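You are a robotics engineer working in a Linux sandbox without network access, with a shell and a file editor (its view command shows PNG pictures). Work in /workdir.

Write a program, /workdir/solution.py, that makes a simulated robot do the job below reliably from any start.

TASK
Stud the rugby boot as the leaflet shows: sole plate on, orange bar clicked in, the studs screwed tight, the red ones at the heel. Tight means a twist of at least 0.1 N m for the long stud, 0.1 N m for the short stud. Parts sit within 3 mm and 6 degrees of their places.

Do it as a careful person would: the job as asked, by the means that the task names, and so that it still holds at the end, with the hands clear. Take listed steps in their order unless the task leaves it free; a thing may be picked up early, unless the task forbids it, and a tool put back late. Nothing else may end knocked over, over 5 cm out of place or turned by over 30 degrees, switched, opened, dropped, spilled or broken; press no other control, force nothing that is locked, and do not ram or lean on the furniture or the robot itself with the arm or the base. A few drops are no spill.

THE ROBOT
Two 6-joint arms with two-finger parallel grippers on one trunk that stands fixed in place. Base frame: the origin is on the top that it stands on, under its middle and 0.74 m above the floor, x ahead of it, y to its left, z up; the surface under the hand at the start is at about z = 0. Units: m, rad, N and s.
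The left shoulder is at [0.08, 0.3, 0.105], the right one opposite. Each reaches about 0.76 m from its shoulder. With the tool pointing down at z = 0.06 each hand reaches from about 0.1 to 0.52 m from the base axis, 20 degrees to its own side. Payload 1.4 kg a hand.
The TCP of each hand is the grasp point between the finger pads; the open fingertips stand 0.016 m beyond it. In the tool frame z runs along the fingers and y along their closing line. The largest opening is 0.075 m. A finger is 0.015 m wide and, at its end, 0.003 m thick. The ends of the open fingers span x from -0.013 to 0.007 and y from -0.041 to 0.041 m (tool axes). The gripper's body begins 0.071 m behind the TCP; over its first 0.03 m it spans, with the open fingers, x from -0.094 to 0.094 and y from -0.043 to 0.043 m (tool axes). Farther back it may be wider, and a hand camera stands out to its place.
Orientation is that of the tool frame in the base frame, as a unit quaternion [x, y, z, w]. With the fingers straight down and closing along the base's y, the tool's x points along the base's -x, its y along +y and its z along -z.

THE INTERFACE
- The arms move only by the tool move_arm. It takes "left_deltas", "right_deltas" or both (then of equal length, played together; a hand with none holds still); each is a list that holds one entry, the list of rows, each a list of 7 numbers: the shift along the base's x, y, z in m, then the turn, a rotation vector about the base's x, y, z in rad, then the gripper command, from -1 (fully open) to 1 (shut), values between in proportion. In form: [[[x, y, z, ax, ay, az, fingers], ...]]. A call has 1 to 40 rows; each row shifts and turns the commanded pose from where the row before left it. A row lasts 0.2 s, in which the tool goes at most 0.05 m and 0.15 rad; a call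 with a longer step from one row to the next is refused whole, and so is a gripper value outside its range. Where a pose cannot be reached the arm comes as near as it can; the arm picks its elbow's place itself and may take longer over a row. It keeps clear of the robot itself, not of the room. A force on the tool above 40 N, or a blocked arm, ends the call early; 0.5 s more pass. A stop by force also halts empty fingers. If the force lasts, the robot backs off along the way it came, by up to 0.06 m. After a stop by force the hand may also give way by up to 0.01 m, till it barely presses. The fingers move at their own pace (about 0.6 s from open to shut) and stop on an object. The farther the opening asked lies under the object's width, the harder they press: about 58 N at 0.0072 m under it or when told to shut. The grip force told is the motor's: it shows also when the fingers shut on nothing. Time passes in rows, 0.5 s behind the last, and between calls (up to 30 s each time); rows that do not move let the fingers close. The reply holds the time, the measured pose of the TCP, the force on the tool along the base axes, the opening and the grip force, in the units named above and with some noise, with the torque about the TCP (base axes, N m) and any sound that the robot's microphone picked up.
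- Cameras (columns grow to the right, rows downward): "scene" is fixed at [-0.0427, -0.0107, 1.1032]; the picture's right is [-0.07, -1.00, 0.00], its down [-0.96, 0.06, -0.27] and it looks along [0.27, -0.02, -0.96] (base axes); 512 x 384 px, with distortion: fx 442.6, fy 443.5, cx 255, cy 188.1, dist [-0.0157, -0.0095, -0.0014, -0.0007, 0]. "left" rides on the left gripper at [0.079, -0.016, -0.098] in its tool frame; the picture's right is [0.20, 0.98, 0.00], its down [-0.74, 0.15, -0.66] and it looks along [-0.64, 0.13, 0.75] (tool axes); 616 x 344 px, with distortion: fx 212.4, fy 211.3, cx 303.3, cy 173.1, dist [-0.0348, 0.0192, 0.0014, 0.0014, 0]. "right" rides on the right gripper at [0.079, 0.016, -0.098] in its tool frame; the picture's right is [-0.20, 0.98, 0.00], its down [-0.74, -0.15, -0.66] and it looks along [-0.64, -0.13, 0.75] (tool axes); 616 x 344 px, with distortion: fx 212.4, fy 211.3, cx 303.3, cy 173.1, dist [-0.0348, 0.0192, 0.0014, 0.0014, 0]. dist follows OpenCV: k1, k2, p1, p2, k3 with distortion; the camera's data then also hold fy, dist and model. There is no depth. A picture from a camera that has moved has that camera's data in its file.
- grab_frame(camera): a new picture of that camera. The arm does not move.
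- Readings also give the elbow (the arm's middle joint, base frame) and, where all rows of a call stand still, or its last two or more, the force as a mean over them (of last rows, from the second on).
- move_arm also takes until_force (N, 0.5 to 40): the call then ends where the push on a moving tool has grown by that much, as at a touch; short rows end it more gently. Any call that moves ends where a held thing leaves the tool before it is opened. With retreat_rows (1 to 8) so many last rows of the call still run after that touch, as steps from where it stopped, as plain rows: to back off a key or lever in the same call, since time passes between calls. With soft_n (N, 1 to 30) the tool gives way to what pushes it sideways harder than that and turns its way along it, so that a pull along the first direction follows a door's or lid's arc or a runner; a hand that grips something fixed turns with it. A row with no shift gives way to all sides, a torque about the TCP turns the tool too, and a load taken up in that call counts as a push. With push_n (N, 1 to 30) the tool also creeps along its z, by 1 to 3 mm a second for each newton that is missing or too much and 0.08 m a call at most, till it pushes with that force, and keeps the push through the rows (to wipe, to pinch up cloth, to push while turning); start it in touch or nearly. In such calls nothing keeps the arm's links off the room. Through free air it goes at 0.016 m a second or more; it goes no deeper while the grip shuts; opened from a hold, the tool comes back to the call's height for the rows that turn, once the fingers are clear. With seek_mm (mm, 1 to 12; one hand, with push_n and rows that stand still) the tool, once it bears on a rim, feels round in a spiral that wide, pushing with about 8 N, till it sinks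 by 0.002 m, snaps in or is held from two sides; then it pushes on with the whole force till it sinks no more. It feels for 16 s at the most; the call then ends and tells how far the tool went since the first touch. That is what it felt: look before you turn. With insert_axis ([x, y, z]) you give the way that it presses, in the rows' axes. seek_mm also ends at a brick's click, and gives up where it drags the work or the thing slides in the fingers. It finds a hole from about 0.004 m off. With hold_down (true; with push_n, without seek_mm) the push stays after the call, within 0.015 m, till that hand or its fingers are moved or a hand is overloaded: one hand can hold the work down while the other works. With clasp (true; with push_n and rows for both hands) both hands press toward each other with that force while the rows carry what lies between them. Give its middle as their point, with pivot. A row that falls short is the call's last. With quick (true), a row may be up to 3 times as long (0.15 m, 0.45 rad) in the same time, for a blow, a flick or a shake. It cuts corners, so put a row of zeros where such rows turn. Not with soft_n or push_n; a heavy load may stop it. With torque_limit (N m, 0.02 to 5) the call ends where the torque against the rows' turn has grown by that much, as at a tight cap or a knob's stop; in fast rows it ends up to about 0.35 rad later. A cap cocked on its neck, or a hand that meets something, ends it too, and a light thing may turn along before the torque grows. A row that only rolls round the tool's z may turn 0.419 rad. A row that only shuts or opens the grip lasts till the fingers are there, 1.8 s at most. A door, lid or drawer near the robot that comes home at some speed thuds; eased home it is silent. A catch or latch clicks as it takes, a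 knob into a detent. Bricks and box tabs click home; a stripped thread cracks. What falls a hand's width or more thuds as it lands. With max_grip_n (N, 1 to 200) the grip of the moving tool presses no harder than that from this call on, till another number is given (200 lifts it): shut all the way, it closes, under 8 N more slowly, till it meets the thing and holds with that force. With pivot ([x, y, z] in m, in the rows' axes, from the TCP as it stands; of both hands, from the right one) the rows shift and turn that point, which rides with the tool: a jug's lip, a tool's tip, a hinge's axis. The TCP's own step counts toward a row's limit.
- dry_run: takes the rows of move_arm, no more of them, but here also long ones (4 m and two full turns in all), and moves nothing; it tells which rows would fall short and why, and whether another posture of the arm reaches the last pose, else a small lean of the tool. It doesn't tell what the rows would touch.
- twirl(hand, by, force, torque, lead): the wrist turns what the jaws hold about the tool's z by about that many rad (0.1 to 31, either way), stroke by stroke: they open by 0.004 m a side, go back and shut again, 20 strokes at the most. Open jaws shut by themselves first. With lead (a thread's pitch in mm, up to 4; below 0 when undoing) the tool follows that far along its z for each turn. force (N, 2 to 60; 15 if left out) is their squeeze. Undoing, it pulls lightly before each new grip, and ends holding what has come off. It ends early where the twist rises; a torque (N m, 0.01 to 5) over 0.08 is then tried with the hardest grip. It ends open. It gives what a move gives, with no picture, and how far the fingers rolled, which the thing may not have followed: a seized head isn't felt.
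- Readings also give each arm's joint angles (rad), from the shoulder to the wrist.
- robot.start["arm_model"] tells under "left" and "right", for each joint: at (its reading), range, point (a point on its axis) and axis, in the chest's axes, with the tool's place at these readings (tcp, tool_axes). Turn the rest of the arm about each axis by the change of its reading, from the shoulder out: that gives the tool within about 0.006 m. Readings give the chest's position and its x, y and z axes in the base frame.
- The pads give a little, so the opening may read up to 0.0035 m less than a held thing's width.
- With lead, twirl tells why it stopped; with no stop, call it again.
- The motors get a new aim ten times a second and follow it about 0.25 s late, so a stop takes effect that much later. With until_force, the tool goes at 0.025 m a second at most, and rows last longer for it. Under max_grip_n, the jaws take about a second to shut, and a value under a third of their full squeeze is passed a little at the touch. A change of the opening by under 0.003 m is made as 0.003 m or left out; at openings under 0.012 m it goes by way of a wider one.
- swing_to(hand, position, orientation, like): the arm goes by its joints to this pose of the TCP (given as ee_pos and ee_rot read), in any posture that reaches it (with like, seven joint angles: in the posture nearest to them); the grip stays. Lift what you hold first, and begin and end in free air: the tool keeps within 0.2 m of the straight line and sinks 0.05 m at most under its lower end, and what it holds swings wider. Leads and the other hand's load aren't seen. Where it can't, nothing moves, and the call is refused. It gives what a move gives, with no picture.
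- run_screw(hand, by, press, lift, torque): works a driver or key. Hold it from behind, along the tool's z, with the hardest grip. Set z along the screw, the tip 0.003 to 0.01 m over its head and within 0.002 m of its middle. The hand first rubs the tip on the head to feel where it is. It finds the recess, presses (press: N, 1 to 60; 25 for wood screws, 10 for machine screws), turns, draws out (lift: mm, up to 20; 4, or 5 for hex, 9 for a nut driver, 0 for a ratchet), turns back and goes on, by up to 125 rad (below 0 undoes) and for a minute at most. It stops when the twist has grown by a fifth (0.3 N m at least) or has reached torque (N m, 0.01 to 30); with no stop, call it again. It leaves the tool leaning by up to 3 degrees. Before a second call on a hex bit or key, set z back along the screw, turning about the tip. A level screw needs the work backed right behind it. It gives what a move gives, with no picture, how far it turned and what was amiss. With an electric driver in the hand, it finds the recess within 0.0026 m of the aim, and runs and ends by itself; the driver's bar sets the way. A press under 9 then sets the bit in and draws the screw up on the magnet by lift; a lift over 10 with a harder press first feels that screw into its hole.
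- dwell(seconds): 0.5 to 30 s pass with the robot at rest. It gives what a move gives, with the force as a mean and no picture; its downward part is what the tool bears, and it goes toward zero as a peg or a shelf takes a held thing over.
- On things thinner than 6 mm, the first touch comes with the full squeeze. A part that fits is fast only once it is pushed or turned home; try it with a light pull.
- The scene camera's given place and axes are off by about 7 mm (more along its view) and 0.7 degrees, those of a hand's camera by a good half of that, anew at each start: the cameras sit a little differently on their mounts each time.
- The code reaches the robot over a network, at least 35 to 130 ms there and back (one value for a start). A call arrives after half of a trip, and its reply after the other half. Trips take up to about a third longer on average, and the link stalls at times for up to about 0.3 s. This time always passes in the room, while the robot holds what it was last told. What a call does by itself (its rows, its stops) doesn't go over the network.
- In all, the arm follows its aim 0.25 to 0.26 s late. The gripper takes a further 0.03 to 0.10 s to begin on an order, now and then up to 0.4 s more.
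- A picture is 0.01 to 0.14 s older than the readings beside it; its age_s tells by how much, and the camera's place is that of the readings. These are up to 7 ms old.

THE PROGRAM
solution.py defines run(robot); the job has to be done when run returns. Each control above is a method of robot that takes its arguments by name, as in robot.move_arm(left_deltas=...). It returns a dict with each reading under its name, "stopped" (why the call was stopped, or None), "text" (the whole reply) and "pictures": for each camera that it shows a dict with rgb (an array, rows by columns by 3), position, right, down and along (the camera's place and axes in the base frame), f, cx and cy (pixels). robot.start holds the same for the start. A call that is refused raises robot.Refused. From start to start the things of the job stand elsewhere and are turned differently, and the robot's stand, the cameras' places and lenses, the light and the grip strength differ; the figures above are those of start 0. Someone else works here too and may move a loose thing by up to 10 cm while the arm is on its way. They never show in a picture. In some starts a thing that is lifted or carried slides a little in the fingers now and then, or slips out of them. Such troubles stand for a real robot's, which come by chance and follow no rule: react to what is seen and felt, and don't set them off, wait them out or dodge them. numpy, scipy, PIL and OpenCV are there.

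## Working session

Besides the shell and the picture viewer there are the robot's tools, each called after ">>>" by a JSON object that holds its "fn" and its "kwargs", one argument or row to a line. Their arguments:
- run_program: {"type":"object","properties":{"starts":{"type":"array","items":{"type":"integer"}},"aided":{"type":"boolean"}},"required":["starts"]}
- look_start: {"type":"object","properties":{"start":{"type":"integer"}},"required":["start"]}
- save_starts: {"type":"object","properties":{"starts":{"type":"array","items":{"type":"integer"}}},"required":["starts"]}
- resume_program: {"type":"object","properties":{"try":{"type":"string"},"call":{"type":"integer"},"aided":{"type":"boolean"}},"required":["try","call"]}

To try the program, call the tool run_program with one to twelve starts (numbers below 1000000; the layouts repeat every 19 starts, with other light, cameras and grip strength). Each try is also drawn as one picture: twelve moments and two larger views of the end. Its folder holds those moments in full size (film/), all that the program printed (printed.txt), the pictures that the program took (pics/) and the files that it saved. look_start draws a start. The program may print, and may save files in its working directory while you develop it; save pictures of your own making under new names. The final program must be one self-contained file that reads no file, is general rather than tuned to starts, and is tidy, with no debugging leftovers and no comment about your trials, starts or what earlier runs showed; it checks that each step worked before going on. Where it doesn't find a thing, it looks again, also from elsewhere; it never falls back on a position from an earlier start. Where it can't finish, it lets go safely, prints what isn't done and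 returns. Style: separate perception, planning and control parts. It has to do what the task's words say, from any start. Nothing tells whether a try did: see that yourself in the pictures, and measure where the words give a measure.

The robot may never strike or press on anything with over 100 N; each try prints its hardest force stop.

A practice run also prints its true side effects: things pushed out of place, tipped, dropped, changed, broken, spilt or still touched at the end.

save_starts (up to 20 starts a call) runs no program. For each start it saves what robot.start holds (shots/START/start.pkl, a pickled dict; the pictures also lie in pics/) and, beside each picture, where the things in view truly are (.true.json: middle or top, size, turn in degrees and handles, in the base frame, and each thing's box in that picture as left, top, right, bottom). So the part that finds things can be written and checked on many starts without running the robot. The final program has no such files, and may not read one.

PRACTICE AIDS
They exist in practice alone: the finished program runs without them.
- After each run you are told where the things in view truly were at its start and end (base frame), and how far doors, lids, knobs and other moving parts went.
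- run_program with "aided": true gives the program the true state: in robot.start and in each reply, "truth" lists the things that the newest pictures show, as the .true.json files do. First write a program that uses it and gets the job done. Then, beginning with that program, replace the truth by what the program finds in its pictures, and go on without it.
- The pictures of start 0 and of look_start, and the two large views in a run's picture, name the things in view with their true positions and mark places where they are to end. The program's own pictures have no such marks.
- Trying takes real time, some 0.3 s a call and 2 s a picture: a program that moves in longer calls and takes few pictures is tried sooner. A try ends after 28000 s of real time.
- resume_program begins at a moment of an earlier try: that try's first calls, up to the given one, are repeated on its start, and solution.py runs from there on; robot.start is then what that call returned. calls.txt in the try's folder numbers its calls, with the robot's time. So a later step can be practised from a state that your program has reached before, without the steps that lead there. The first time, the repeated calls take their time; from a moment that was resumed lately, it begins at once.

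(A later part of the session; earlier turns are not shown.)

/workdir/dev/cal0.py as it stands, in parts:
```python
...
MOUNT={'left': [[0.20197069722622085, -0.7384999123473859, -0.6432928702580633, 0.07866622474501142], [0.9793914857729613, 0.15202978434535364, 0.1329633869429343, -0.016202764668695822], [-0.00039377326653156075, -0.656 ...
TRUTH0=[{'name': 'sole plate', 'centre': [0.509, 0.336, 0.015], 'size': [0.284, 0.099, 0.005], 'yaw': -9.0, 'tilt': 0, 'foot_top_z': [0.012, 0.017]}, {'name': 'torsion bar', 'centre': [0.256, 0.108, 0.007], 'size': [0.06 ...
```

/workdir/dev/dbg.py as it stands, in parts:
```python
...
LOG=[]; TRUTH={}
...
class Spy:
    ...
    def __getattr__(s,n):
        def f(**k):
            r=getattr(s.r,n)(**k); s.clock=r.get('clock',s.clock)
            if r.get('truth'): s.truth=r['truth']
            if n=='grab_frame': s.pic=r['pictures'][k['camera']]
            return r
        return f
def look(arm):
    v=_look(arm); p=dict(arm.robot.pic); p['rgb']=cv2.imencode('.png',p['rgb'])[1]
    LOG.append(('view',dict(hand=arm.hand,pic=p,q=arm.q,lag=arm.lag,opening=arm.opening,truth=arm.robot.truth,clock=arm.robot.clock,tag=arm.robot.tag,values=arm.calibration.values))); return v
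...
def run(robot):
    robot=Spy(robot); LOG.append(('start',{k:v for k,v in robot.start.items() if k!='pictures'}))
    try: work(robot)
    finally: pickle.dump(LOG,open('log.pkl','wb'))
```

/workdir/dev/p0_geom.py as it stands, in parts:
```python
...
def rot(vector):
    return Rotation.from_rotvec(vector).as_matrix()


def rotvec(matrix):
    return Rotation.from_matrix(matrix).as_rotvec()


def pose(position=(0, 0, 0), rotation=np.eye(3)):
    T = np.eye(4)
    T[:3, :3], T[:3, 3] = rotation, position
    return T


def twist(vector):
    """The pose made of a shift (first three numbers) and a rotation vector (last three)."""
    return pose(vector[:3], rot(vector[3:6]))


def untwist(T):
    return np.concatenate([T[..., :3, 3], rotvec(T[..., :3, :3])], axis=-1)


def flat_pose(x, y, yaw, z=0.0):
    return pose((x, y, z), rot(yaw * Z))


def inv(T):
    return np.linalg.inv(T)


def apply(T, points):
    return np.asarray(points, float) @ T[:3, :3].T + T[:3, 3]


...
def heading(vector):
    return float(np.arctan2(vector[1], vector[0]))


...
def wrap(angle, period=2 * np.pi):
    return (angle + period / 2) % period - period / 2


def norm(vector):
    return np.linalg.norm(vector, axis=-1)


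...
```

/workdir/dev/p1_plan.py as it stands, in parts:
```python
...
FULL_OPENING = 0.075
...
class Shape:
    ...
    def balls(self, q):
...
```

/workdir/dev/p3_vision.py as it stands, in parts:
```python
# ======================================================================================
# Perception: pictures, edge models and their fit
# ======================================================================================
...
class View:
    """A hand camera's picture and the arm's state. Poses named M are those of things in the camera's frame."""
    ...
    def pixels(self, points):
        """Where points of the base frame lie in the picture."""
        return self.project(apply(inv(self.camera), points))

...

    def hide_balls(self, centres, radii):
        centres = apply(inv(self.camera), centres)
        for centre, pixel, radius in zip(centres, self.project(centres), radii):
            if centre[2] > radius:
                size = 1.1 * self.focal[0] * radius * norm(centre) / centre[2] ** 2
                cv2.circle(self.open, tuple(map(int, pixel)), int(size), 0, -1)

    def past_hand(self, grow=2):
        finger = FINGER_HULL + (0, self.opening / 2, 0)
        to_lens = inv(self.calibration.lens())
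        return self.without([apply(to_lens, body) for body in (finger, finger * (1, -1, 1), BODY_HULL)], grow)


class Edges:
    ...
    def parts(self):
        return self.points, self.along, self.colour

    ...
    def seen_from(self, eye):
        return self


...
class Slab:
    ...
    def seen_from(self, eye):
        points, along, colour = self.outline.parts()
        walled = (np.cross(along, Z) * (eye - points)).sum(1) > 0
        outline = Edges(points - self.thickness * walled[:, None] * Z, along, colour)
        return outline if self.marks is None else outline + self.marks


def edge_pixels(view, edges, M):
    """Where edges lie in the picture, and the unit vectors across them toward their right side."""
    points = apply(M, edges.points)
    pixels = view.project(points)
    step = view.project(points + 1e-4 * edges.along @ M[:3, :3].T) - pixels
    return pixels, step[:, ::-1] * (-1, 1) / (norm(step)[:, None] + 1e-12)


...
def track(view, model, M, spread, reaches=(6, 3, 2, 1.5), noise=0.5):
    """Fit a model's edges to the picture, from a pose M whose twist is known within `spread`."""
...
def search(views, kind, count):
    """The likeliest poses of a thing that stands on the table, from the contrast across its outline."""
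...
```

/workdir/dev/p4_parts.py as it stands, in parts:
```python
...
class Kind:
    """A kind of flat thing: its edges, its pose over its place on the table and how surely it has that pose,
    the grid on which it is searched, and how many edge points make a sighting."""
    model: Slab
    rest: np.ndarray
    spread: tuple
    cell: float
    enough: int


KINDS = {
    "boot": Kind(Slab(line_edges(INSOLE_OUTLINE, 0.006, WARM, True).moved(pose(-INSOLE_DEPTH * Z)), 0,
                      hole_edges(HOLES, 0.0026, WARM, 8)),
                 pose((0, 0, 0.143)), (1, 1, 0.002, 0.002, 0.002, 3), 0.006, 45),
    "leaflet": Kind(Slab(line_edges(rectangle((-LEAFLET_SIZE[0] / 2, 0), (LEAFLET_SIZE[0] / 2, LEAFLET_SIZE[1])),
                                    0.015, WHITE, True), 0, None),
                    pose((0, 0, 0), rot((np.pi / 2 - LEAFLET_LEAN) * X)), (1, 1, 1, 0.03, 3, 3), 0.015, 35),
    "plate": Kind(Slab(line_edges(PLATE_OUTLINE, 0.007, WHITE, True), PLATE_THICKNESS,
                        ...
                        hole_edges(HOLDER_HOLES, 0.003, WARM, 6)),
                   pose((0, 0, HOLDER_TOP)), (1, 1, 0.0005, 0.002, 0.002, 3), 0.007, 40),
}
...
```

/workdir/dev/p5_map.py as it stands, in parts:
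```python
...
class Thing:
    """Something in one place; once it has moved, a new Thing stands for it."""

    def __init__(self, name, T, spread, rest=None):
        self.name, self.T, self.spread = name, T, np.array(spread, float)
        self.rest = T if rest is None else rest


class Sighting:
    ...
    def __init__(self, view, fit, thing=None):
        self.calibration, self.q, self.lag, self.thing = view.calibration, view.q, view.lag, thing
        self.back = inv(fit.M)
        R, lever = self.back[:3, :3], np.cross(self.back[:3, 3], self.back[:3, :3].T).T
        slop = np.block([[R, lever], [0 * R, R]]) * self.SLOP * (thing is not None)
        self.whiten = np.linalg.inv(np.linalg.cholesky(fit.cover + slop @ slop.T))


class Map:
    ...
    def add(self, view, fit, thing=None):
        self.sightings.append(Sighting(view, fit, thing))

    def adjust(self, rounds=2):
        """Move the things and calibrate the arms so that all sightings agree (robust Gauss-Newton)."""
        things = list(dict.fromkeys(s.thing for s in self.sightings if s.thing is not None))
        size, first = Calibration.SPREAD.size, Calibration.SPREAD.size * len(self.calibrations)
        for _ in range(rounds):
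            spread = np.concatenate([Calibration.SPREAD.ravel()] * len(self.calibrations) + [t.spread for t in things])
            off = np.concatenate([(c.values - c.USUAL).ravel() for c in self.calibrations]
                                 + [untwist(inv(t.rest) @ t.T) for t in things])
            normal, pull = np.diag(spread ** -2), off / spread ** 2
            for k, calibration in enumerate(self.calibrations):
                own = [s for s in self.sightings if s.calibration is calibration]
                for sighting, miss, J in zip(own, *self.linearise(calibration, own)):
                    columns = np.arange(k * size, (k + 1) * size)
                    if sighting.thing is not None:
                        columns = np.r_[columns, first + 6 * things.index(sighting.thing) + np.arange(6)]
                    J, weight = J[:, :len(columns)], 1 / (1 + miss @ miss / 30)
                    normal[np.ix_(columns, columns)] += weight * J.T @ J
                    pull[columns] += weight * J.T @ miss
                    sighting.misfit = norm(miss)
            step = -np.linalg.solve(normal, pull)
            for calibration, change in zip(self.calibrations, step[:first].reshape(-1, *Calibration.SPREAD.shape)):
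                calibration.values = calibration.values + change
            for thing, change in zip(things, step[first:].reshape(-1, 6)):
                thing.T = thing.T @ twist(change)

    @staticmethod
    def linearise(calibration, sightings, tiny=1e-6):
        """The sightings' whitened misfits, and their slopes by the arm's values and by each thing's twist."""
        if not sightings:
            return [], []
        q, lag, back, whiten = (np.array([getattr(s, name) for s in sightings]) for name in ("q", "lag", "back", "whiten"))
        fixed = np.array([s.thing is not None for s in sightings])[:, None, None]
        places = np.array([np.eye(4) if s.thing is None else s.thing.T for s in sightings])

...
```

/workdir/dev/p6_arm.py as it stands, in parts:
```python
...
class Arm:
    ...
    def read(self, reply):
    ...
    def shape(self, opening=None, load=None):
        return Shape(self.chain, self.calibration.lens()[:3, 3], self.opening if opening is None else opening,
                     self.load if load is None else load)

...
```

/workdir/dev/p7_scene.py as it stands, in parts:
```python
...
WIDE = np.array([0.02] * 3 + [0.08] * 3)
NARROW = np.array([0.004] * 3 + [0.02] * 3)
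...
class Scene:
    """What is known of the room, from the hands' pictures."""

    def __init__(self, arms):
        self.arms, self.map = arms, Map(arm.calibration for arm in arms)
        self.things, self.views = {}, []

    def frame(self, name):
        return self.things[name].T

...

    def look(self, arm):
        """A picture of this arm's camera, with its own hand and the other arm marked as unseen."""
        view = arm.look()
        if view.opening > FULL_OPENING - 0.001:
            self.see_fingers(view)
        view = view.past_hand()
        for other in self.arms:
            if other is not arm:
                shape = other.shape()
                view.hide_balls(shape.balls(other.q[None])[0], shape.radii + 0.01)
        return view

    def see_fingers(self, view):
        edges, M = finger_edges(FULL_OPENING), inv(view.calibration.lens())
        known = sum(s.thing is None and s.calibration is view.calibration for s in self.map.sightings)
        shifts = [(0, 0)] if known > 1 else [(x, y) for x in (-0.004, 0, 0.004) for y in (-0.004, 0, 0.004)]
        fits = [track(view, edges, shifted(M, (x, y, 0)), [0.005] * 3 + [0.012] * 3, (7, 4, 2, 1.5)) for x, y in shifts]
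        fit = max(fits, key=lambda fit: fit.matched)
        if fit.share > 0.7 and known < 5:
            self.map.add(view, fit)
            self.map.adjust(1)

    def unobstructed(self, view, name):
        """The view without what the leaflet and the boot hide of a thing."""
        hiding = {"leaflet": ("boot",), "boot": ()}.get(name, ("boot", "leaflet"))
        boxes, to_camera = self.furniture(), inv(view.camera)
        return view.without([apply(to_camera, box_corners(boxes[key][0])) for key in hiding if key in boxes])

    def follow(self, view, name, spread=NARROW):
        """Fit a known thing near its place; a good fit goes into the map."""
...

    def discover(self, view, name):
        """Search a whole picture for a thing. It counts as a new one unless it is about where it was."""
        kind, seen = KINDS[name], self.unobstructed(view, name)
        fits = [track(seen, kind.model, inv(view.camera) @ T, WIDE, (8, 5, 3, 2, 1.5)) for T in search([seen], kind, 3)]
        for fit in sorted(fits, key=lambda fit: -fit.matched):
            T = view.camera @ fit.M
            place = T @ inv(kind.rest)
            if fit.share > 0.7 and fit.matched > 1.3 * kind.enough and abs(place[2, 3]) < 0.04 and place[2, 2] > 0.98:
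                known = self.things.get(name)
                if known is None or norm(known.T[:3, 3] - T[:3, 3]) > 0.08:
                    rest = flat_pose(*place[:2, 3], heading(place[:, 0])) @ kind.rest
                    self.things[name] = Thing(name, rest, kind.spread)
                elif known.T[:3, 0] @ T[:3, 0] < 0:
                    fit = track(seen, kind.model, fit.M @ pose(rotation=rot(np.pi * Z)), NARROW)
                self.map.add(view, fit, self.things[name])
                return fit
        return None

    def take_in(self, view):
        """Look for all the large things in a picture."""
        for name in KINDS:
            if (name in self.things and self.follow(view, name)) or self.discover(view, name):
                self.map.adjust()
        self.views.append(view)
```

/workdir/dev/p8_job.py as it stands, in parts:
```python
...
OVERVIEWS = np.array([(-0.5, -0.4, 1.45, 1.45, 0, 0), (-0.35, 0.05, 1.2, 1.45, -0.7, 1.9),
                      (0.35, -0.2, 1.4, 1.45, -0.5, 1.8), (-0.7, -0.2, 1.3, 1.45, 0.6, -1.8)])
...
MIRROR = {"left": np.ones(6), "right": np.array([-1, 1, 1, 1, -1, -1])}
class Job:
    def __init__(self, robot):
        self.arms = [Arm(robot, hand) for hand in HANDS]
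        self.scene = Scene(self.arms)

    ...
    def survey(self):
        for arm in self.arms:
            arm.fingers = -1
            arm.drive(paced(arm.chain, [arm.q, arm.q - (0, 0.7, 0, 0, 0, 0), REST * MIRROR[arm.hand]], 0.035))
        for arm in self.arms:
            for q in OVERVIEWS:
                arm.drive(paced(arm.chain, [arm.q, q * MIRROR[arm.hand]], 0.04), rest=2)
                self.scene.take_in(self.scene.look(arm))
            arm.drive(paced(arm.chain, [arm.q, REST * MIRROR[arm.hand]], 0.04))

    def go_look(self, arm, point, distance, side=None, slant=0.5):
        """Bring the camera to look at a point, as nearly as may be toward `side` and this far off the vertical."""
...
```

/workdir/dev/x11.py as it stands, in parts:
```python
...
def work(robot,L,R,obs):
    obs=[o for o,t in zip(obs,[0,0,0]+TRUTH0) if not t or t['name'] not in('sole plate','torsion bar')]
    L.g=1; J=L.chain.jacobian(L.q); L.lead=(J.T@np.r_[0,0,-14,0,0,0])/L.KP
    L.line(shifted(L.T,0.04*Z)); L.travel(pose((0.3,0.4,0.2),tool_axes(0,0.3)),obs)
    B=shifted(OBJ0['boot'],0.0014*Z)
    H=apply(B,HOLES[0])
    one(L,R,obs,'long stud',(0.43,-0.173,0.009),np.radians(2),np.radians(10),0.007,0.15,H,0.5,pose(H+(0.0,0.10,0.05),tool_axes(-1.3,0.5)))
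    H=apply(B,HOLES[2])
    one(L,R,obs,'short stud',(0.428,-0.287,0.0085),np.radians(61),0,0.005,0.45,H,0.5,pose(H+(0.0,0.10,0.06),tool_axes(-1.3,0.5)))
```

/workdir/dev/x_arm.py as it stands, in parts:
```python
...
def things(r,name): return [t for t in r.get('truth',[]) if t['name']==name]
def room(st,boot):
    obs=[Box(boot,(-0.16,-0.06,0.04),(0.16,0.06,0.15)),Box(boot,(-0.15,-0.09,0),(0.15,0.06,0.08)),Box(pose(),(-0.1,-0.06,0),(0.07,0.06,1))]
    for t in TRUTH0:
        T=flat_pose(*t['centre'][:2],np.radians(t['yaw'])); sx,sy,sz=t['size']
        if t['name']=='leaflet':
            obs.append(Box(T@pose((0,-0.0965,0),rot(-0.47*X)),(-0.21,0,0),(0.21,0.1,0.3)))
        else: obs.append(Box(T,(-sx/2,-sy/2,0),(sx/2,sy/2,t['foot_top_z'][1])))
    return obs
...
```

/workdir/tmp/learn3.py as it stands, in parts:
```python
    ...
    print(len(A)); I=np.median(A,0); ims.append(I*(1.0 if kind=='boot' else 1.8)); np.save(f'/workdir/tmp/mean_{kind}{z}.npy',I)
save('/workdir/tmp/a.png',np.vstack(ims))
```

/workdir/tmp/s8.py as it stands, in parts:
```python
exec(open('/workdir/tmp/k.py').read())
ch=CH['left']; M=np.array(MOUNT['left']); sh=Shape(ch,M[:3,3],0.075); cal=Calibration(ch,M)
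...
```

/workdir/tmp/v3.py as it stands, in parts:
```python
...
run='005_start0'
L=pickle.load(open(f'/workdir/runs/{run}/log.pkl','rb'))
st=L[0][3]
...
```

```bash
cd /workdir; cat > tmp/r.py <<'EOF'
# replay helpers: exec after building solution.py parts
import pickle,glob,sys,time,os
for f in open('/workdir/parts.txt').read().split(): exec(open('/workdir/'+f).read())
np.set_printoptions(precision=4, suppress=True, linewidth=170)
class FakeRobot:
    def __init__(s,start): s.start=start; s.pic=None
    def grab_frame(s,camera): return {'pictures':{camera:s.pic}}
def load(run):
    return pickle.load(open(f'/workdir/runs/{run}/log.pkl','rb'))
def replay(run):
    """yields (job, arm, entry) with arm state set for each view"""
    L=load(run); robot=FakeRobot(L[0][1]); job=Job(robot); arms={a.hand:a for a in job.arms}
    for kind,e in L[1:]:
        if kind=='play': arms[e['hand']].q=e['q']; arms[e['hand']].opening=e['opening']
        if kind=='view':
            a=arms[e['hand']]; a.q,a.lag,a.opening=e['q'],e['lag'],e['opening']
            p=dict(e['pic']); p['rgb']=cv2.imdecode(p['rgb'],1); robot.pic=p
            yield job,a,e
def show(view,s=1):
    img=np.clip(255*(np.maximum(view.rgb,0)/255)**0.75,0,255).astype(np.uint8)
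    return cv2.resize(img,None,fx=s,fy=s,interpolation=cv2.INTER_CUBIC)
def draw(view,model,M,img=None,s=2,col=(0,255,0)):
    if img is None: img=show(view,s)
    e=model.seen_from(inv(M)[:3,3]); p,a=edge_pixels(view,e,M)
    for u in p:
        if u[0]>0: cv2.circle(img,tuple(int(x) for x in ((u+0.5)*s-0.5)*16),12,col,-1,cv2.LINE_AA,4)
    return img
def grid(ims,cols,out='/workdir/tmp/a.png'):
    ims=list(ims)
    while len(ims)%cols: ims.append(ims[0]*0)
    cv2.imwrite(out,np.vstack([np.hstack(ims[i:i+cols]) for i in range(0,len(ims),cols)])[...,::-1])
def crop(img,c,r,size=200):
    s=size/(2*r); M=np.array([[s,0,size/2-s*c[0]],[0,s,size/2-s*c[1]]])
    return cv2.warpAffine(img,M,(size,size),flags=cv2.INTER_CUBIC)
def text(img,t,y=12,col=(255,255,0)): cv2.putText(img,t,(2,y),0,0.4,col,1,cv2.LINE_AA); return img
EOF
echo "dev/p0_geom.py dev/p1_plan.py dev/p2_calib.py dev/p3_vision.py dev/p4_parts.py dev/p5_map.py dev/p7_scene.py dev/p6_arm.py dev/p8_job.py" > parts.txt
cat > mk <<'EOF'
#!/bin/bash
cd /workdir; cat $(cat parts.txt) dev/dbg.py "$@" > solution.py; python -c "import solution"
EOF
cat > tmp/t1.py <<'EOF'
exec(open('/workdir/tmp/r.py').read())
V=[]
for job,arm,e in replay(sys.argv[1]):
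    if e['tag']!='survey': break
    t=time.time(); v=job.scene.look(arm); n=len(job.scene.map.sightings); job.scene.take_in(v); V.append(v)
    print(arm.hand,[(s.thing.name,round(s.misfit,1)) for s in job.scene.map.sightings[n:]],n,round(time.time()-t,1))
ims=[]
for v in V:
    img=show(v); img[v.open==0]//=2
    for n,t in job.scene.things.items(): draw(v,KINDS[n].model,inv(v.camera)@t.T,img,1)
    ims.append(img)
grid(ims,2)
for n,t in job.scene.things.items(): print(n,t.T[:3,3],np.degrees(heading(t.T[:,0])))
for a in job.arms: print(a.calibration.values*1000)
EOF
python tmp/t1.py 026_start2
```

```text
left [] 1 0.5
left [] 2 0.5
left [] 3 0.5
left [('plate', np.float64(1.1))] 4 0.5
right [] 5 0.5
right [] 6 0.5
right [] 7 0.5
right [('plate', np.float64(1.7))] 8 0.4
plate [ 0.7331 -0.1608  0.017 ] -112.30325317323283
[[  5.0188  -2.5015  -2.6164  -5.8872 -11.4526  13.5275]
 [  0.       0.5737   0.9159   6.7818  14.2678   0.    ]
 [ -3.5784  -0.5043   0.0045  -0.7065  -1.0127  -2.0761]
 [  1.411   -1.1936  -4.302   10.7143  -3.3285 -11.2653]
 [  0.6855   0.4047   0.4851  -0.6181   1.6758   0.4702]]
[[ -2.6677  -1.2876   1.2835  -1.6712   9.8129 -10.2169]
 [  0.       0.5867   1.0412   6.9378  14.2284   0.    ]
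 [ -3.5417  -0.502   -0.0022  -0.7007  -1.0109  -2.0575]
 [ -4.4962   0.4174   5.7916   1.1341  -1.6262   0.6776]
 [ -0.685   -0.4046  -0.8739   0.9672   1.5837  -0.4711]]
```

View /workdir/tmp/a.png

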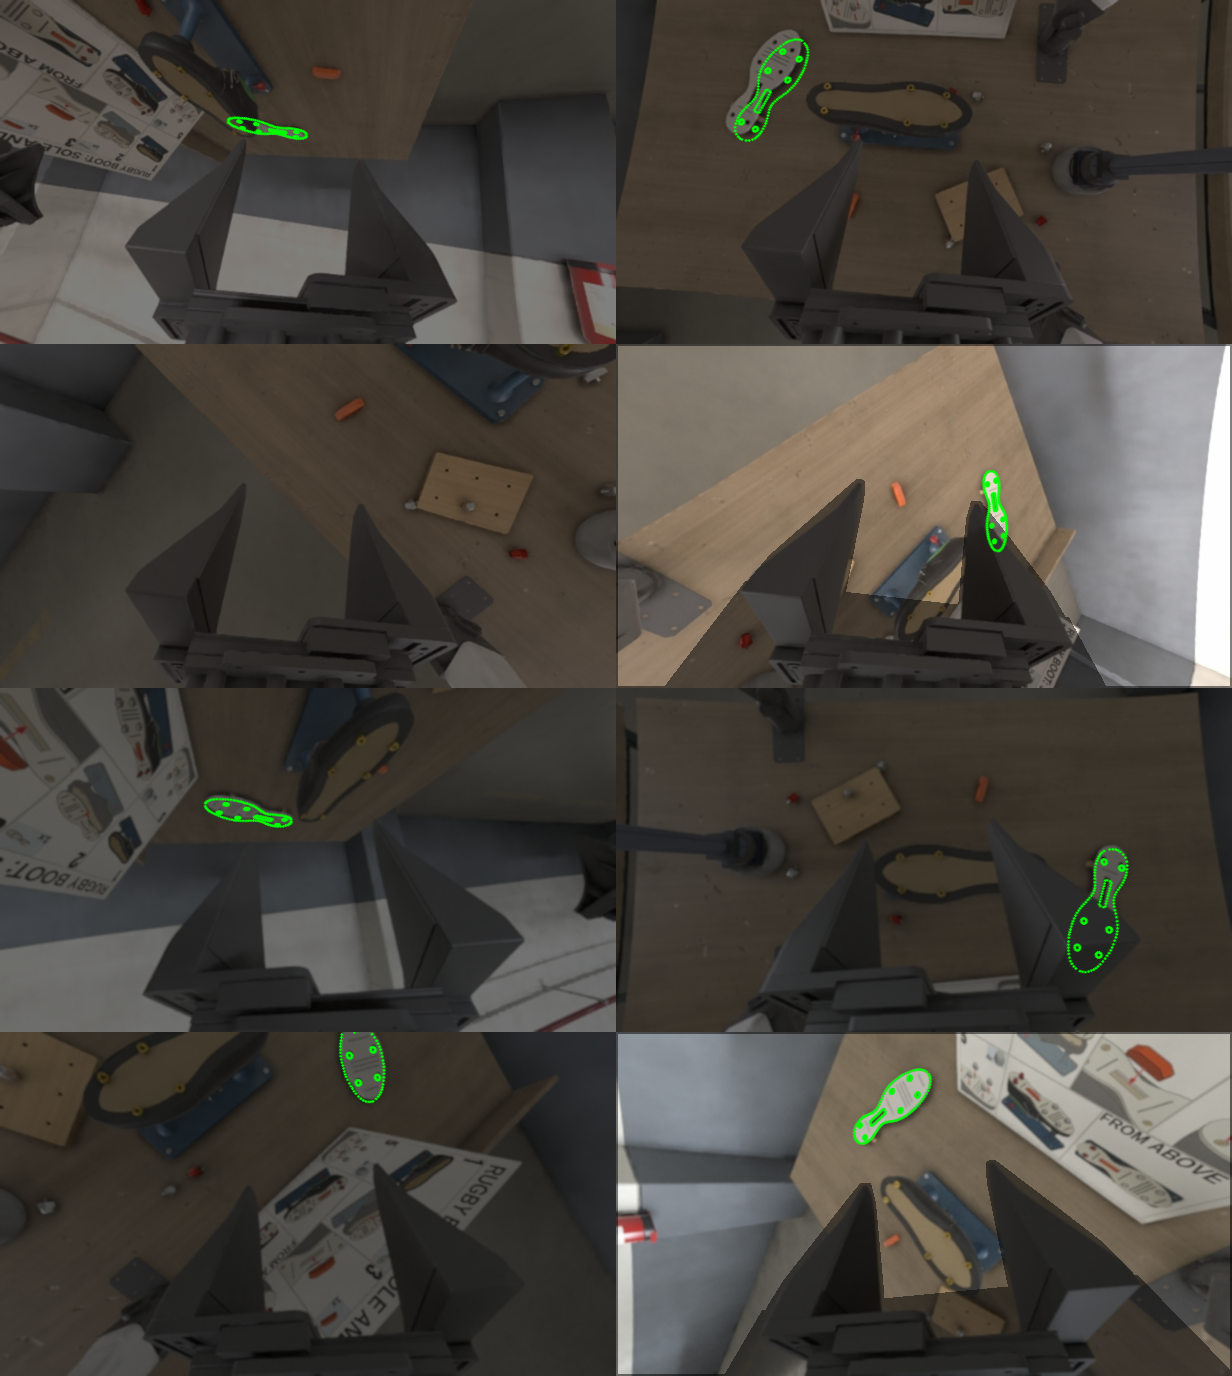

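```bash
cd /workdir; python - <<'EOF'
s=open('dev/p3_vision.py').read()
a=s.index("    def hide_balls"); b=s.index("    def past_hand")
s=s[:a]+'''    def hide_balls(self, centres, radii):
        rows, columns = self.open.shape
        coarse = np.stack(np.meshgrid(np.arange(1.5, columns, 4), np.arange(1.5, rows, 4)), axis=-1)
        rays, centres = self.rays(coarse), apply(inv(self.camera), centres)
        along = rays @ centres.T / norm(rays)[:, None]
        free = ((along < 0) | (norm(centres) ** 2 - along ** 2 > np.square(radii))).all(1).reshape(coarse.shape[:2])
        self.open *= cv2.resize(free.astype(np.float32), (columns, rows), interpolation=cv2.INTER_NEAREST)

'''+s[b:]
open('dev/p3_vision.py','w').write(s)
EOF
python tmp/t1.py 026_start2
```

```text
left [] 1 0.5
left [('boot', np.float64(0.4)), ('plate', np.float64(0.1))] 2 0.6
left [('holder', np.float64(4.3))] 5 0.5
left [('plate', np.float64(10.5))] 7 0.6
right [('plate', np.float64(2.3))] 8 0.4
right [('boot', np.float64(1.4)), ('plate', np.float64(1.4)), ('holder', np.float64(6.2))] 10 0.5
right [('plate', np.float64(1.9))] 14 0.5
right [('boot', np.float64(3.4)), ('plate', np.float64(1.8))] 16 0.3
boot [ 0.3978 -0.0725  0.1451] 179.9051569613258
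plate [ 0.7342 -0.1622  0.0169] -111.41878996794964
holder [0.207  0.0894 0.0147] -153.09795251971445
[[ -6.2448  15.6153  -4.8411  -3.3036  -4.7137  39.8764]
 [  0.       0.5476   0.8366   6.4345  23.0133  -0.    ]
 [ -2.6481  -0.6111  -0.0136  -0.5228  -1.0828  -2.497 ]
 [  1.3478  -1.3757  -4.2964   9.0347  -3.0239 -11.7624]
 [ -1.5687   4.2074   4.5396   0.2983  -1.7665   0.0522]]
[[ 0.9659  8.8047 -0.6766  8.9718  3.829  -6.3685]
 [ 0.      1.4698  1.1854 -0.9425 19.8093 -0.0001]
 [-2.4266 -0.6868  0.1414 -0.9815 -1.8723 -1.1099]
 [-4.2415 -0.098   5.7576 -4.2263 -3.1512  1.9213]
 [ 1.4969 -4.199   3.0046  1.7142 -7.5174 -0.0343]]
```

View /workdir/tmp/a.png

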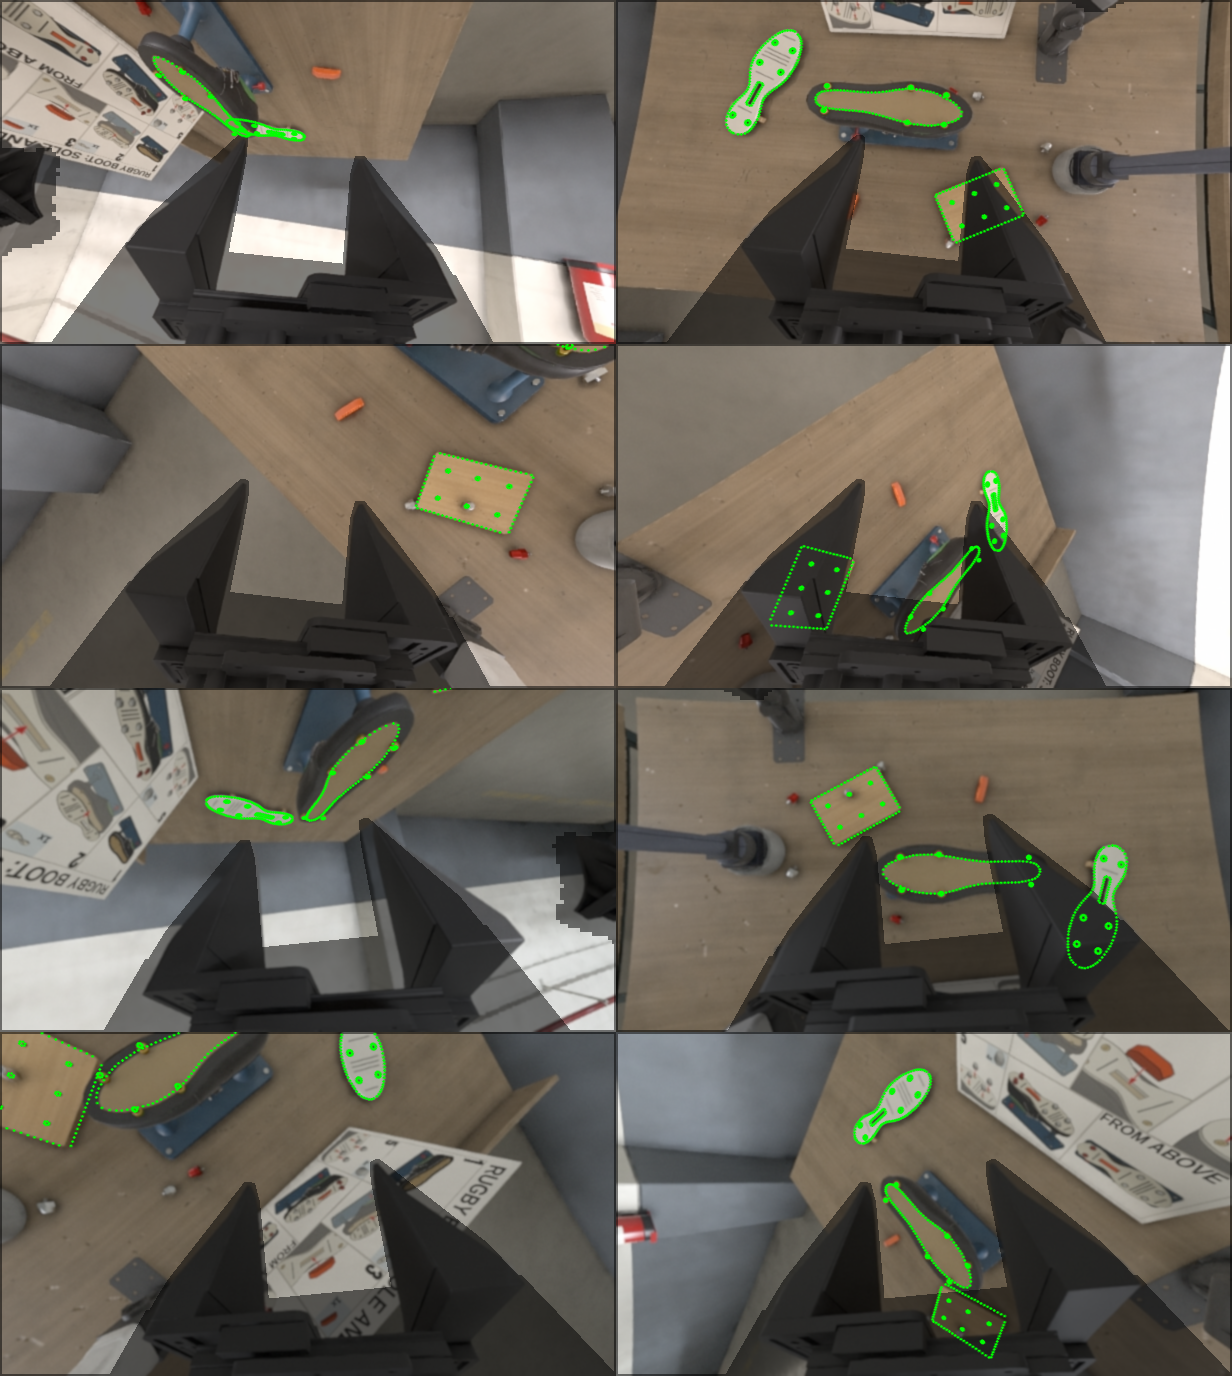

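```bash
cd /workdir; python - <<'EOF'
s=open('dev/p2_calib.py').read()
s+='''

class FixedCamera:
    """Where the scene camera truly is; `values` is its twist from the place that is told."""

    SPREAD = np.array([[0.005, 0.005, 0.012, 0.01, 0.01, 0.01]])
    USUAL = np.zeros((1, 6))

    def __init__(self, picture):
        axes = np.array([picture["right"], picture["down"], picture["along"]]).T
        self.told, self.values = pose(picture["position"], rot(rotvec(axes))), self.USUAL.copy()

    def lens(self, values=None):
        return self.told @ twist((self.values if values is None else values)[0])

    def camera(self, q, lag, values=None):
        return self.lens(values)
'''
open('dev/p2_calib.py','w').write(s)
s=open('dev/p5_map.py').read()
a=s.index("    def adjust"); b=s.index("    @staticmethod")
s=s[:a]+'''    def adjust(self, rounds=2):
        """Move the things and calibrate the cameras so that all sightings agree (robust Gauss-Newton)."""
        things = list(dict.fromkeys(s.thing for s in self.sightings if s.thing is not None))
        spreads = [c.SPREAD.ravel() for c in self.calibrations] + [thing.spread for thing in things]
        spread, ends = np.concatenate(spreads), np.cumsum([len(part) for part in spreads])
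        columns = dict(zip(self.calibrations + things, np.split(np.arange(ends[-1]), ends[:-1])))
        for _ in range(rounds):
            off = np.concatenate([(c.values - c.USUAL).ravel() for c in self.calibrations]
                                 + [untwist(inv(thing.rest) @ thing.T) for thing in things])
            normal, pull = np.diag(spread ** -2), off / spread ** 2
            for calibration in self.calibrations:
                own = [s for s in self.sightings if s.calibration is calibration]
                for sighting, miss, J in zip(own, *self.linearise(calibration, own)):
                    used = np.r_[columns[calibration], columns.get(sighting.thing, [])].astype(int)
                    J, weight = J[:, :len(used)], 1 / (1 + miss @ miss / 30)
                    normal[np.ix_(used, used)] += weight * J.T @ J
                    pull[used] += weight * J.T @ miss
                    sighting.misfit = norm(miss)
            step = -np.linalg.solve(normal, pull)
            for calibration in self.calibrations:
                calibration.values = calibration.values + step[columns[calibration]].reshape(-1, 6)
            for thing in things:
                thing.T = thing.T @ twist(step[columns[thing]])

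'''+s[b:]
open('dev/p5_map.py','w').write(s)
EOF
cat > tmp/t2.py <<'EOF'
exec(open('/workdir/tmp/r.py').read())
for run in sys.argv[1:]:
    L=load(run); last={}
    for k,e in L[1:]:
        if k in('play','view'):
            for t in e['truth']:
                if 'stud' in t['name'] and 'holder' not in t['name']: continue
                c=np.r_[t['centre'],t['yaw']/100]
                if t['name'] in last and norm(c-last[t['name']])>0.002: print(run,e['clock'],e['tag'],t['name'],last[t['name']],c,e['hand'])
                last[t['name']]=c
EOF
python tmp/t2.py 026_start0 026_start7; python - <<'EOF'
import pickle
d=pickle.load(open('/workdir/shots/0/start.pkl','rb'))
print({k:(v if k!='rgb' else v.shape) for k,v in d['pictures']['scene'].items()})
EOF
```

```text
026_start0 68.5 torsion bar torsion bar [0.256 0.108 0.007 0.61 ] [0.205 0.101 0.007 0.59 ] left
026_start0 112.2 long stud leaflet [ 0.616 -0.069  0.133 -1.04 ] [ 0.639 -0.08   0.133 -0.99 ] right
026_start7 140.6 short stud leaflet [ 0.551 -0.039  0.133 -1.38 ] [ 0.555 -0.042  0.133 -1.37 ] right
026_start7 144.5 short stud leaflet [ 0.555 -0.042  0.133 -1.37 ] [ 0.558 -0.047  0.133 -1.35 ] right
{'position': array([-0.0427, -0.0107,  1.1032]), 'right': array([-0.066 , -0.9978,  0.    ]), 'down': array([-0.9608,  0.0635, -0.2699]), 'along': array([ 0.2693, -0.0178, -0.9629]), 'f': 442.6, 'cx': 255.0, 'cy': 188.1, 'fy': 443.5, 'dist': array([-0.0157, -0.0095, -0.0014, -0.0007,  0.    ]), 'model': 'radial', 'age_s': 0.044, 'rgb': (384, 512, 3)}
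```

```bash
cd /workdir; python - <<'EOF'
s=open('dev/p7_scene.py').read()
s=s.replace('''    def __init__(self, arms):
        self.arms, self.map = arms, Map(arm.calibration for arm in arms)
''','''    def __init__(self, robot, arms):
        self.robot, self.arms, self.overhead = robot, arms, FixedCamera(robot.start["pictures"]["scene"])
        self.map = Map([arm.calibration for arm in arms] + [self.overhead])
''')
a=s.index("    def look(self, arm)"); b=s.index("    def see_fingers")
s=s[:a]+'''    def look(self, arm=None):
        """A picture of an arm's camera, or of the scene camera, with the robot in it marked as unseen."""
        if arm is None:
            view = View(self.robot.grab_frame(camera="scene")["pictures"]["scene"], self.overhead)
        else:
            view = arm.look()
            if view.opening > FULL_OPENING - 0.001:
                self.see_fingers(view)
            view = view.past_hand()
        for other in self.arms:
            if other is not arm:
                shape = other.shape()
                view.hide_balls(shape.balls(other.q[None])[0], shape.radii + 0.01)
        return view

'''+s[b:]
a=s.index("    def discover(self")
s=s[:a]+'''    def discover(self, views, name):
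        """Search whole pictures for a thing. It counts as a new one unless it is about where it was."""
        kind, seen = KINDS[name], [self.unobstructed(view, name) for view in views]
        best, most = None, 1.3 * kind.enough
        for guess in search(seen, kind, 3):
            fits = [(view, track(view, kind.model, inv(view.camera) @ guess, WIDE, (8, 5, 3, 2, 1.5))) for view in seen]
            fits = [(view, fit) for view, fit in fits if fit.share > 0.7 and fit.matched > 0.5 * kind.enough
                    and kind.stands(view.camera @ fit.M)]
            if sum(fit.matched for _, fit in fits) > most:
                best, most = fits, sum(fit.matched for _, fit in fits)
        if best is None:
            return False
        view, fit = max(best, key=lambda pair: pair[1].matched)
        T, known = view.camera @ fit.M, self.things.get(name)
        if known is None or norm(known.T[:3, 3] - T[:3, 3]) > 0.08:
            place = T @ inv(kind.rest)
            self.things[name] = Thing(name, flat_pose(*place[:2, 3], heading(place[:, 0])) @ kind.rest, kind.spread)
        for view, fit in best:
            if self.frame(name)[:3, 0] @ T[:3, 0] < 0:
                fit = track(view, kind.model, fit.M @ pose(rotation=rot(np.pi * Z)), NARROW)
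            self.map.add(view, fit, self.things[name])
        return True

    def take_in(self, views):
        """Find the large things in the first pictures of the room."""
        missed = []
        for view in views:
            for name in ("boot", "plate", "holder"):
                if (name in self.things and self.follow(view, name)) or self.discover([view], name):
                    self.map.adjust()
                else:
                    missed.append((view, name))
        for name in KINDS:
            if name not in self.things and self.discover(views, name):
                self.map.adjust()
        for view, name in missed:
            if name in self.things:
                self.follow(view, name)
        self.map.adjust()
        self.views += views
'''
open('dev/p7_scene.py','w').write(s)
s=open('dev/p4_parts.py').read()
s=s.replace('''    enough: int

''','''    enough: int

    def stands(self, T):
        place = T @ inv(self.rest)
        return abs(place[2, 3]) < 0.04 and place[2, 2] > 0.98

''',1)
open('dev/p4_parts.py','w').write(s)
s=open('dev/p8_job.py').read()
s=s.replace("Scene(self.arms)","Scene(robot, self.arms)")
s=s.replace('''        for arm in self.arms:
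            for q in OVERVIEWS:''','''        views = [self.scene.look()]
        for arm in self.arms:
            for q in OVERVIEWS:''').replace("self.scene.take_in(self.scene.look(arm))","views.append(self.scene.look(arm))")
s=s.replace('''REST * MIRROR[arm.hand]], 0.04))
''','''REST * MIRROR[arm.hand]], 0.04))
        self.scene.take_in(views)
''')
open('dev/p8_job.py','w').write(s)
s=open('dev/dbg.py').read()
s=s.replace("""            if n=='grab_frame': s.pic=r['pictures'][k['camera']]
""","""            if n=='grab_frame':
                s.pic=r['pictures'][k['camera']]
                if k['camera']=='scene':
                    p=dict(s.pic); p['rgb']=cv2.imencode('.png',p['rgb'])[1]; LOG.append(('view',dict(hand=None,pic=p,truth=s.truth,clock=s.clock,tag=s.tag)))
""").replace("{k:v for k,v in robot.start.items() if k!='pictures'}","{**robot.start,'pictures':{'scene':{**robot.start['pictures']['scene'],'rgb':None}}}")
open('dev/dbg.py','w').write(s)
s=open('tmp/r.py').read()
s=s.replace("L=load(run); robot=","L=load(run)\n    if 'pictures' not in L[0][1]: L[0][1]['pictures']=pickle.load(open('/workdir/shots/%d/start.pkl'%int(run.split('start')[1]),'rb'))['pictures']\n    robot=")
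s=s.replace("a=arms[e['hand']]; a.q,a.lag,a.opening=e['q'],e['lag'],e['opening']","a=arms.get(e['hand'])\n            if a: a.q,a.lag,a.opening=e['q'],e['lag'],e['opening']")
open('tmp/r.py','w').write(s)
EOF
cat > tmp/t1.py <<'EOF'
exec(open('/workdir/tmp/r.py').read())
for run in sys.argv[1:]:
    V=[]; tr={}
    for job,arm,e in replay(run):
        if e['tag']!='survey': break
        V.append(job.scene.look(arm)); tr.update({t['name']:t for t in e['truth']})
    t=time.time(); job.scene.take_in(V)
    print(run,round(time.time()-t,1),' '.join(f"{s.thing.name[0]}{s.misfit:.0f}" for s in job.scene.map.sightings if s.thing))
    for n,tn,c in (('plate','sole plate',(-0.0017,-0.003,-0.002)),('holder','stud holder',(0,0,-0.007)),('leaflet','leaflet',(0,0.1485,0))):
        if n in job.scene.things and tn in tr: T=job.scene.frame(n); print('  ',n,((apply(T,c)-tr[tn]['centre'])*1000).round(1),round(np.degrees(wrap(heading(T[:,0])-np.radians(tr[tn]['yaw']),np.pi)),1),end='')
        else: print('  ',n,'MISSING',end='')
    print()
ims=[]
for v in V[-8:]:
    img=show(v); img[v.open==0]//=2
    for n,t in job.scene.things.items(): draw(v,KINDS[n].model,inv(v.camera)@t.T,img,1)
    ims.append(img)
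grid(ims,2)
EOF
python tmp/t1.py 026_start0 026_start2 026_start7
```

```text
026_start0 3.3 b2 p2 h2 b1 h2 b1 p1 b1 p1 b3 b1 p1 b2 h1 b2 h1 l7 l4 l10 l5 l9 l2 l3
   plate [-10.4   0.9   0.1] -0.2   holder [-8.9  1.  -0. ] 0.0   leaflet [-32.5   6.2  -5.4] -0.4
026_start2 3.8 b1 p3 h5 p1 b3 p2 b2 p1 h4 p2 b3 p2 l6 l14 l5 l6 l22 b3 p1 h1 b2
   plate [-4.7 -5.1 -0. ] 0.4   holder [-2.1 -4.2 -0.2] -0.4   leaflet [-4.2 19.   4.6] -0.7
026_start7 4.0 p1 h2 b2 p2 h1 b2 p2 b6 h2 h1 l5 l13 l2 l14 l8 l16 l25 b2 b2 b3 p2
   plate [-6.5  2.9  0. ] 0.2   holder [-5.5  2.4 -0. ] -0.0   leaflet [-21.2  22.2   2. ] -0.2
```

View /workdir/tmp/a.png

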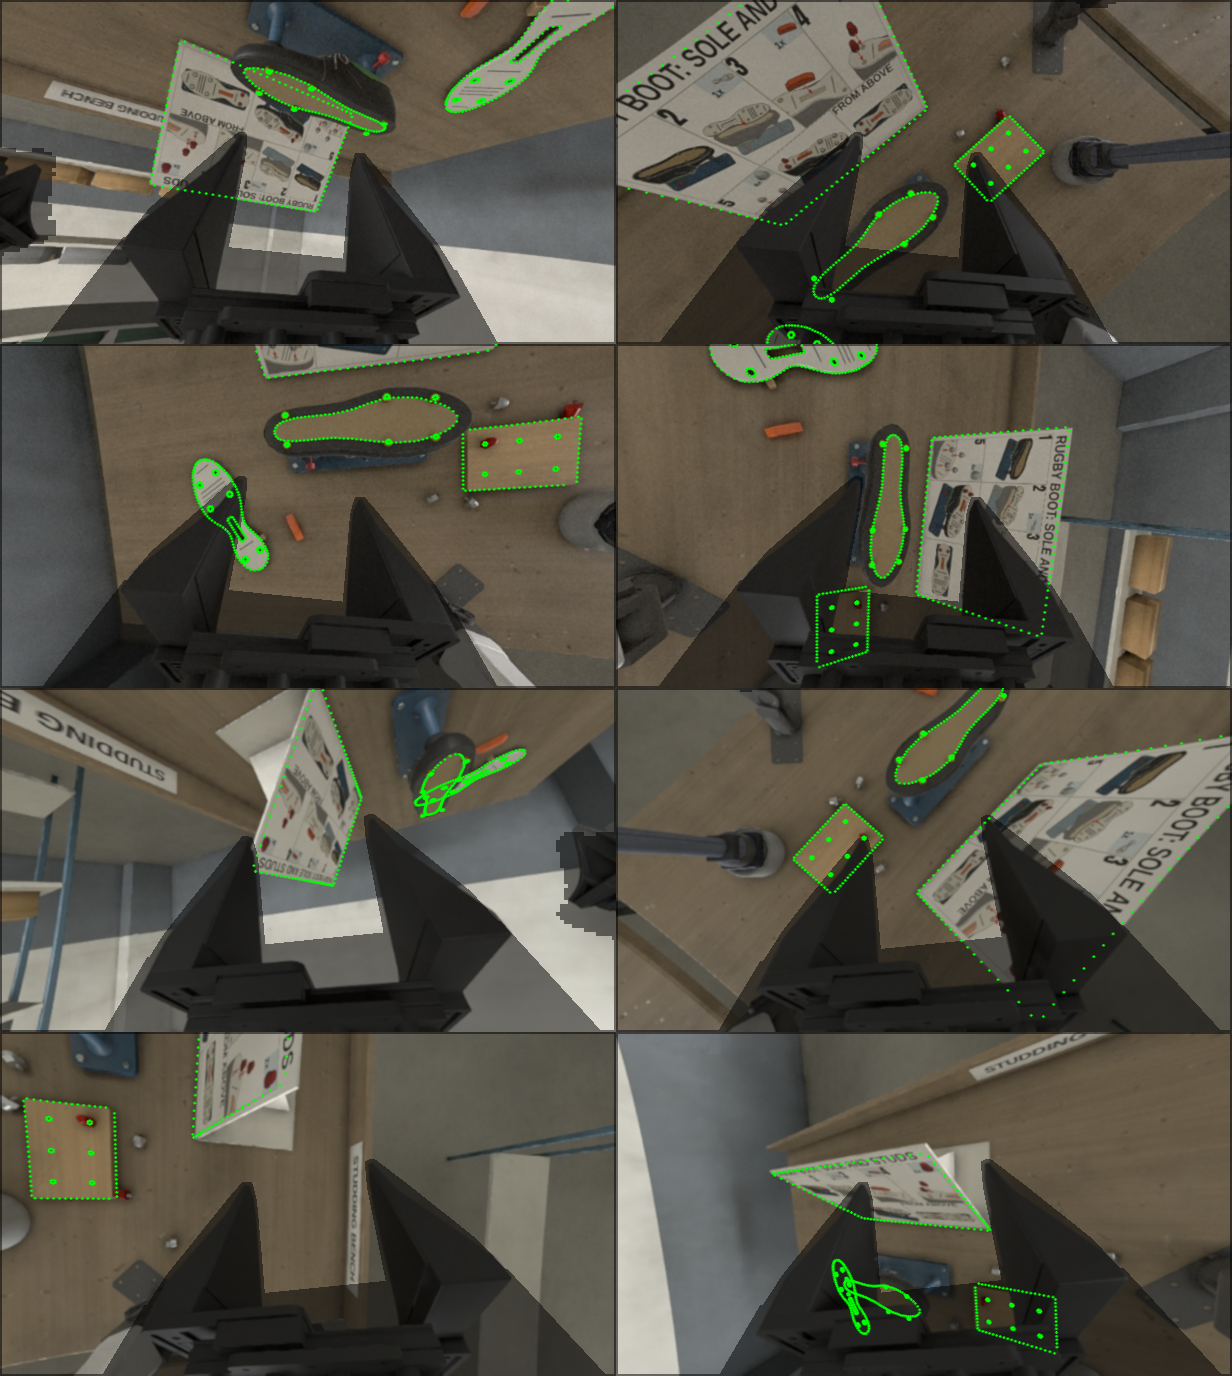

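```bash
cd /workdir; python - <<'EOF'
s=open('dev/p5_map.py').read()
s=s.replace('''    def __init__(self, name, T, spread, rest=None):
        self.name, self.T, self.spread = name, T, np.array(spread, float)
        self.rest = T if rest is None else rest
''','''    def __init__(self, name, rest, spread, rough=1):
        self.name, self.T, self.rest, self.spread, self.rough = name, rest, rest, np.array(spread, float), rough
''')
s=s.replace("* self.SLOP * (thing is not None)","* self.SLOP * (0 if thing is None else thing.rough)")
s=s.replace('''"""Something in one place; once it has moved, a new Thing stands for it."""''','''"""Something in one place; once it has moved, a new Thing stands for it. Rough things calibrate little."""''')
open('dev/p5_map.py','w').write(s)
s=open('dev/p7_scene.py').read()
s=s.replace('''            self.things[name] = Thing(name, flat_pose(*place[:2, 3], heading(place[:, 0])) @ kind.rest, kind.spread)''','''            rest = flat_pose(*place[:2, 3], heading(place[:, 0])) @ kind.rest
            self.things[name] = Thing(name, rest, kind.spread, kind.rough)''')
open('dev/p7_scene.py','w').write(s)
s=open('dev/p4_parts.py').read()
s=s.replace("    enough: int\n","    enough: int\n    rough: float = 1\n",1).replace("0.015, 35),","0.015, 35, 20),").replace("0.007, 40),","0.007, 40, 2),")
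open('dev/p4_parts.py','w').write(s)
EOF
python tmp/t1.py 026_start0 026_start2 026_start7
cat > tmp/t3.py <<'EOF'
exec(open('/workdir/tmp/r.py').read())
ims=[]
for run in sys.argv[1:]:
    V=[]; done=False
    for job,arm,e in replay(run):
        if e['tag']=='survey': V.append(job.scene.look(arm)); continue
        if not done: job.scene.take_in(V); done=True
        v=job.scene.look(arm)
        if any([job.scene.follow(v,n) for n in job.scene.things]): job.scene.map.adjust()
        if 'stud' in e['tag']:
            ts=[t for t in e['truth'] if t['name']==e['tag']]
            if not ts: continue
            t=min(ts,key=lambda t:norm(v.pixels(np.array(t['centre']))-(303,105)))
            d=norm(v.camera[:3,3]-t['centre']); p=v.pixels(np.array(t['centre']))
            ims.append(text(crop(show(v),p,0.03*212/d,200),f"{t['yaw']:.0f} {t['tilt']:.0f} d{d:.2f}"))
grid(ims,6)
EOF
python tmp/t3.py 026_start0 026_start7
```

```text
026_start0 3.4 b1 p1 h1 b1 h1 b1 p1 b1 p1 b1 b1 p1 b1 h1 b1 h1 l3 l2 l8 l1 l3 l2 l1 l1
   plate [-9.4  0.1  0. ] -0.2   holder [-8.7 -0.1  0. ] -0.1   leaflet [-33.6   3.9  -8.6] -0.3
026_start2 3.7 b1 p3 h5 p1 b3 p2 p1 h6 b1 p3 b3 p2 l2 l1 l3 l8 l3 b3 p1 h2 b3
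   plate [-3.9 -3.8 -0. ] 0.5   holder [-3.  -3.1 -0.2] -0.2   leaflet [-1.9 21.8 -2.5] -1.0
026_start7 4.2 p1 h1 b1 p1 h1 b1 p1 b5 h2 h1 l2 l5 l1 l2 l2 l3 l7 b1 b1 b5
   plate [-6.7  2.6 -0. ] 0.1   holder [-6.2  2.8  0. ] 0.0   leaflet [-18.4  27.3   0.1] 0.5
```

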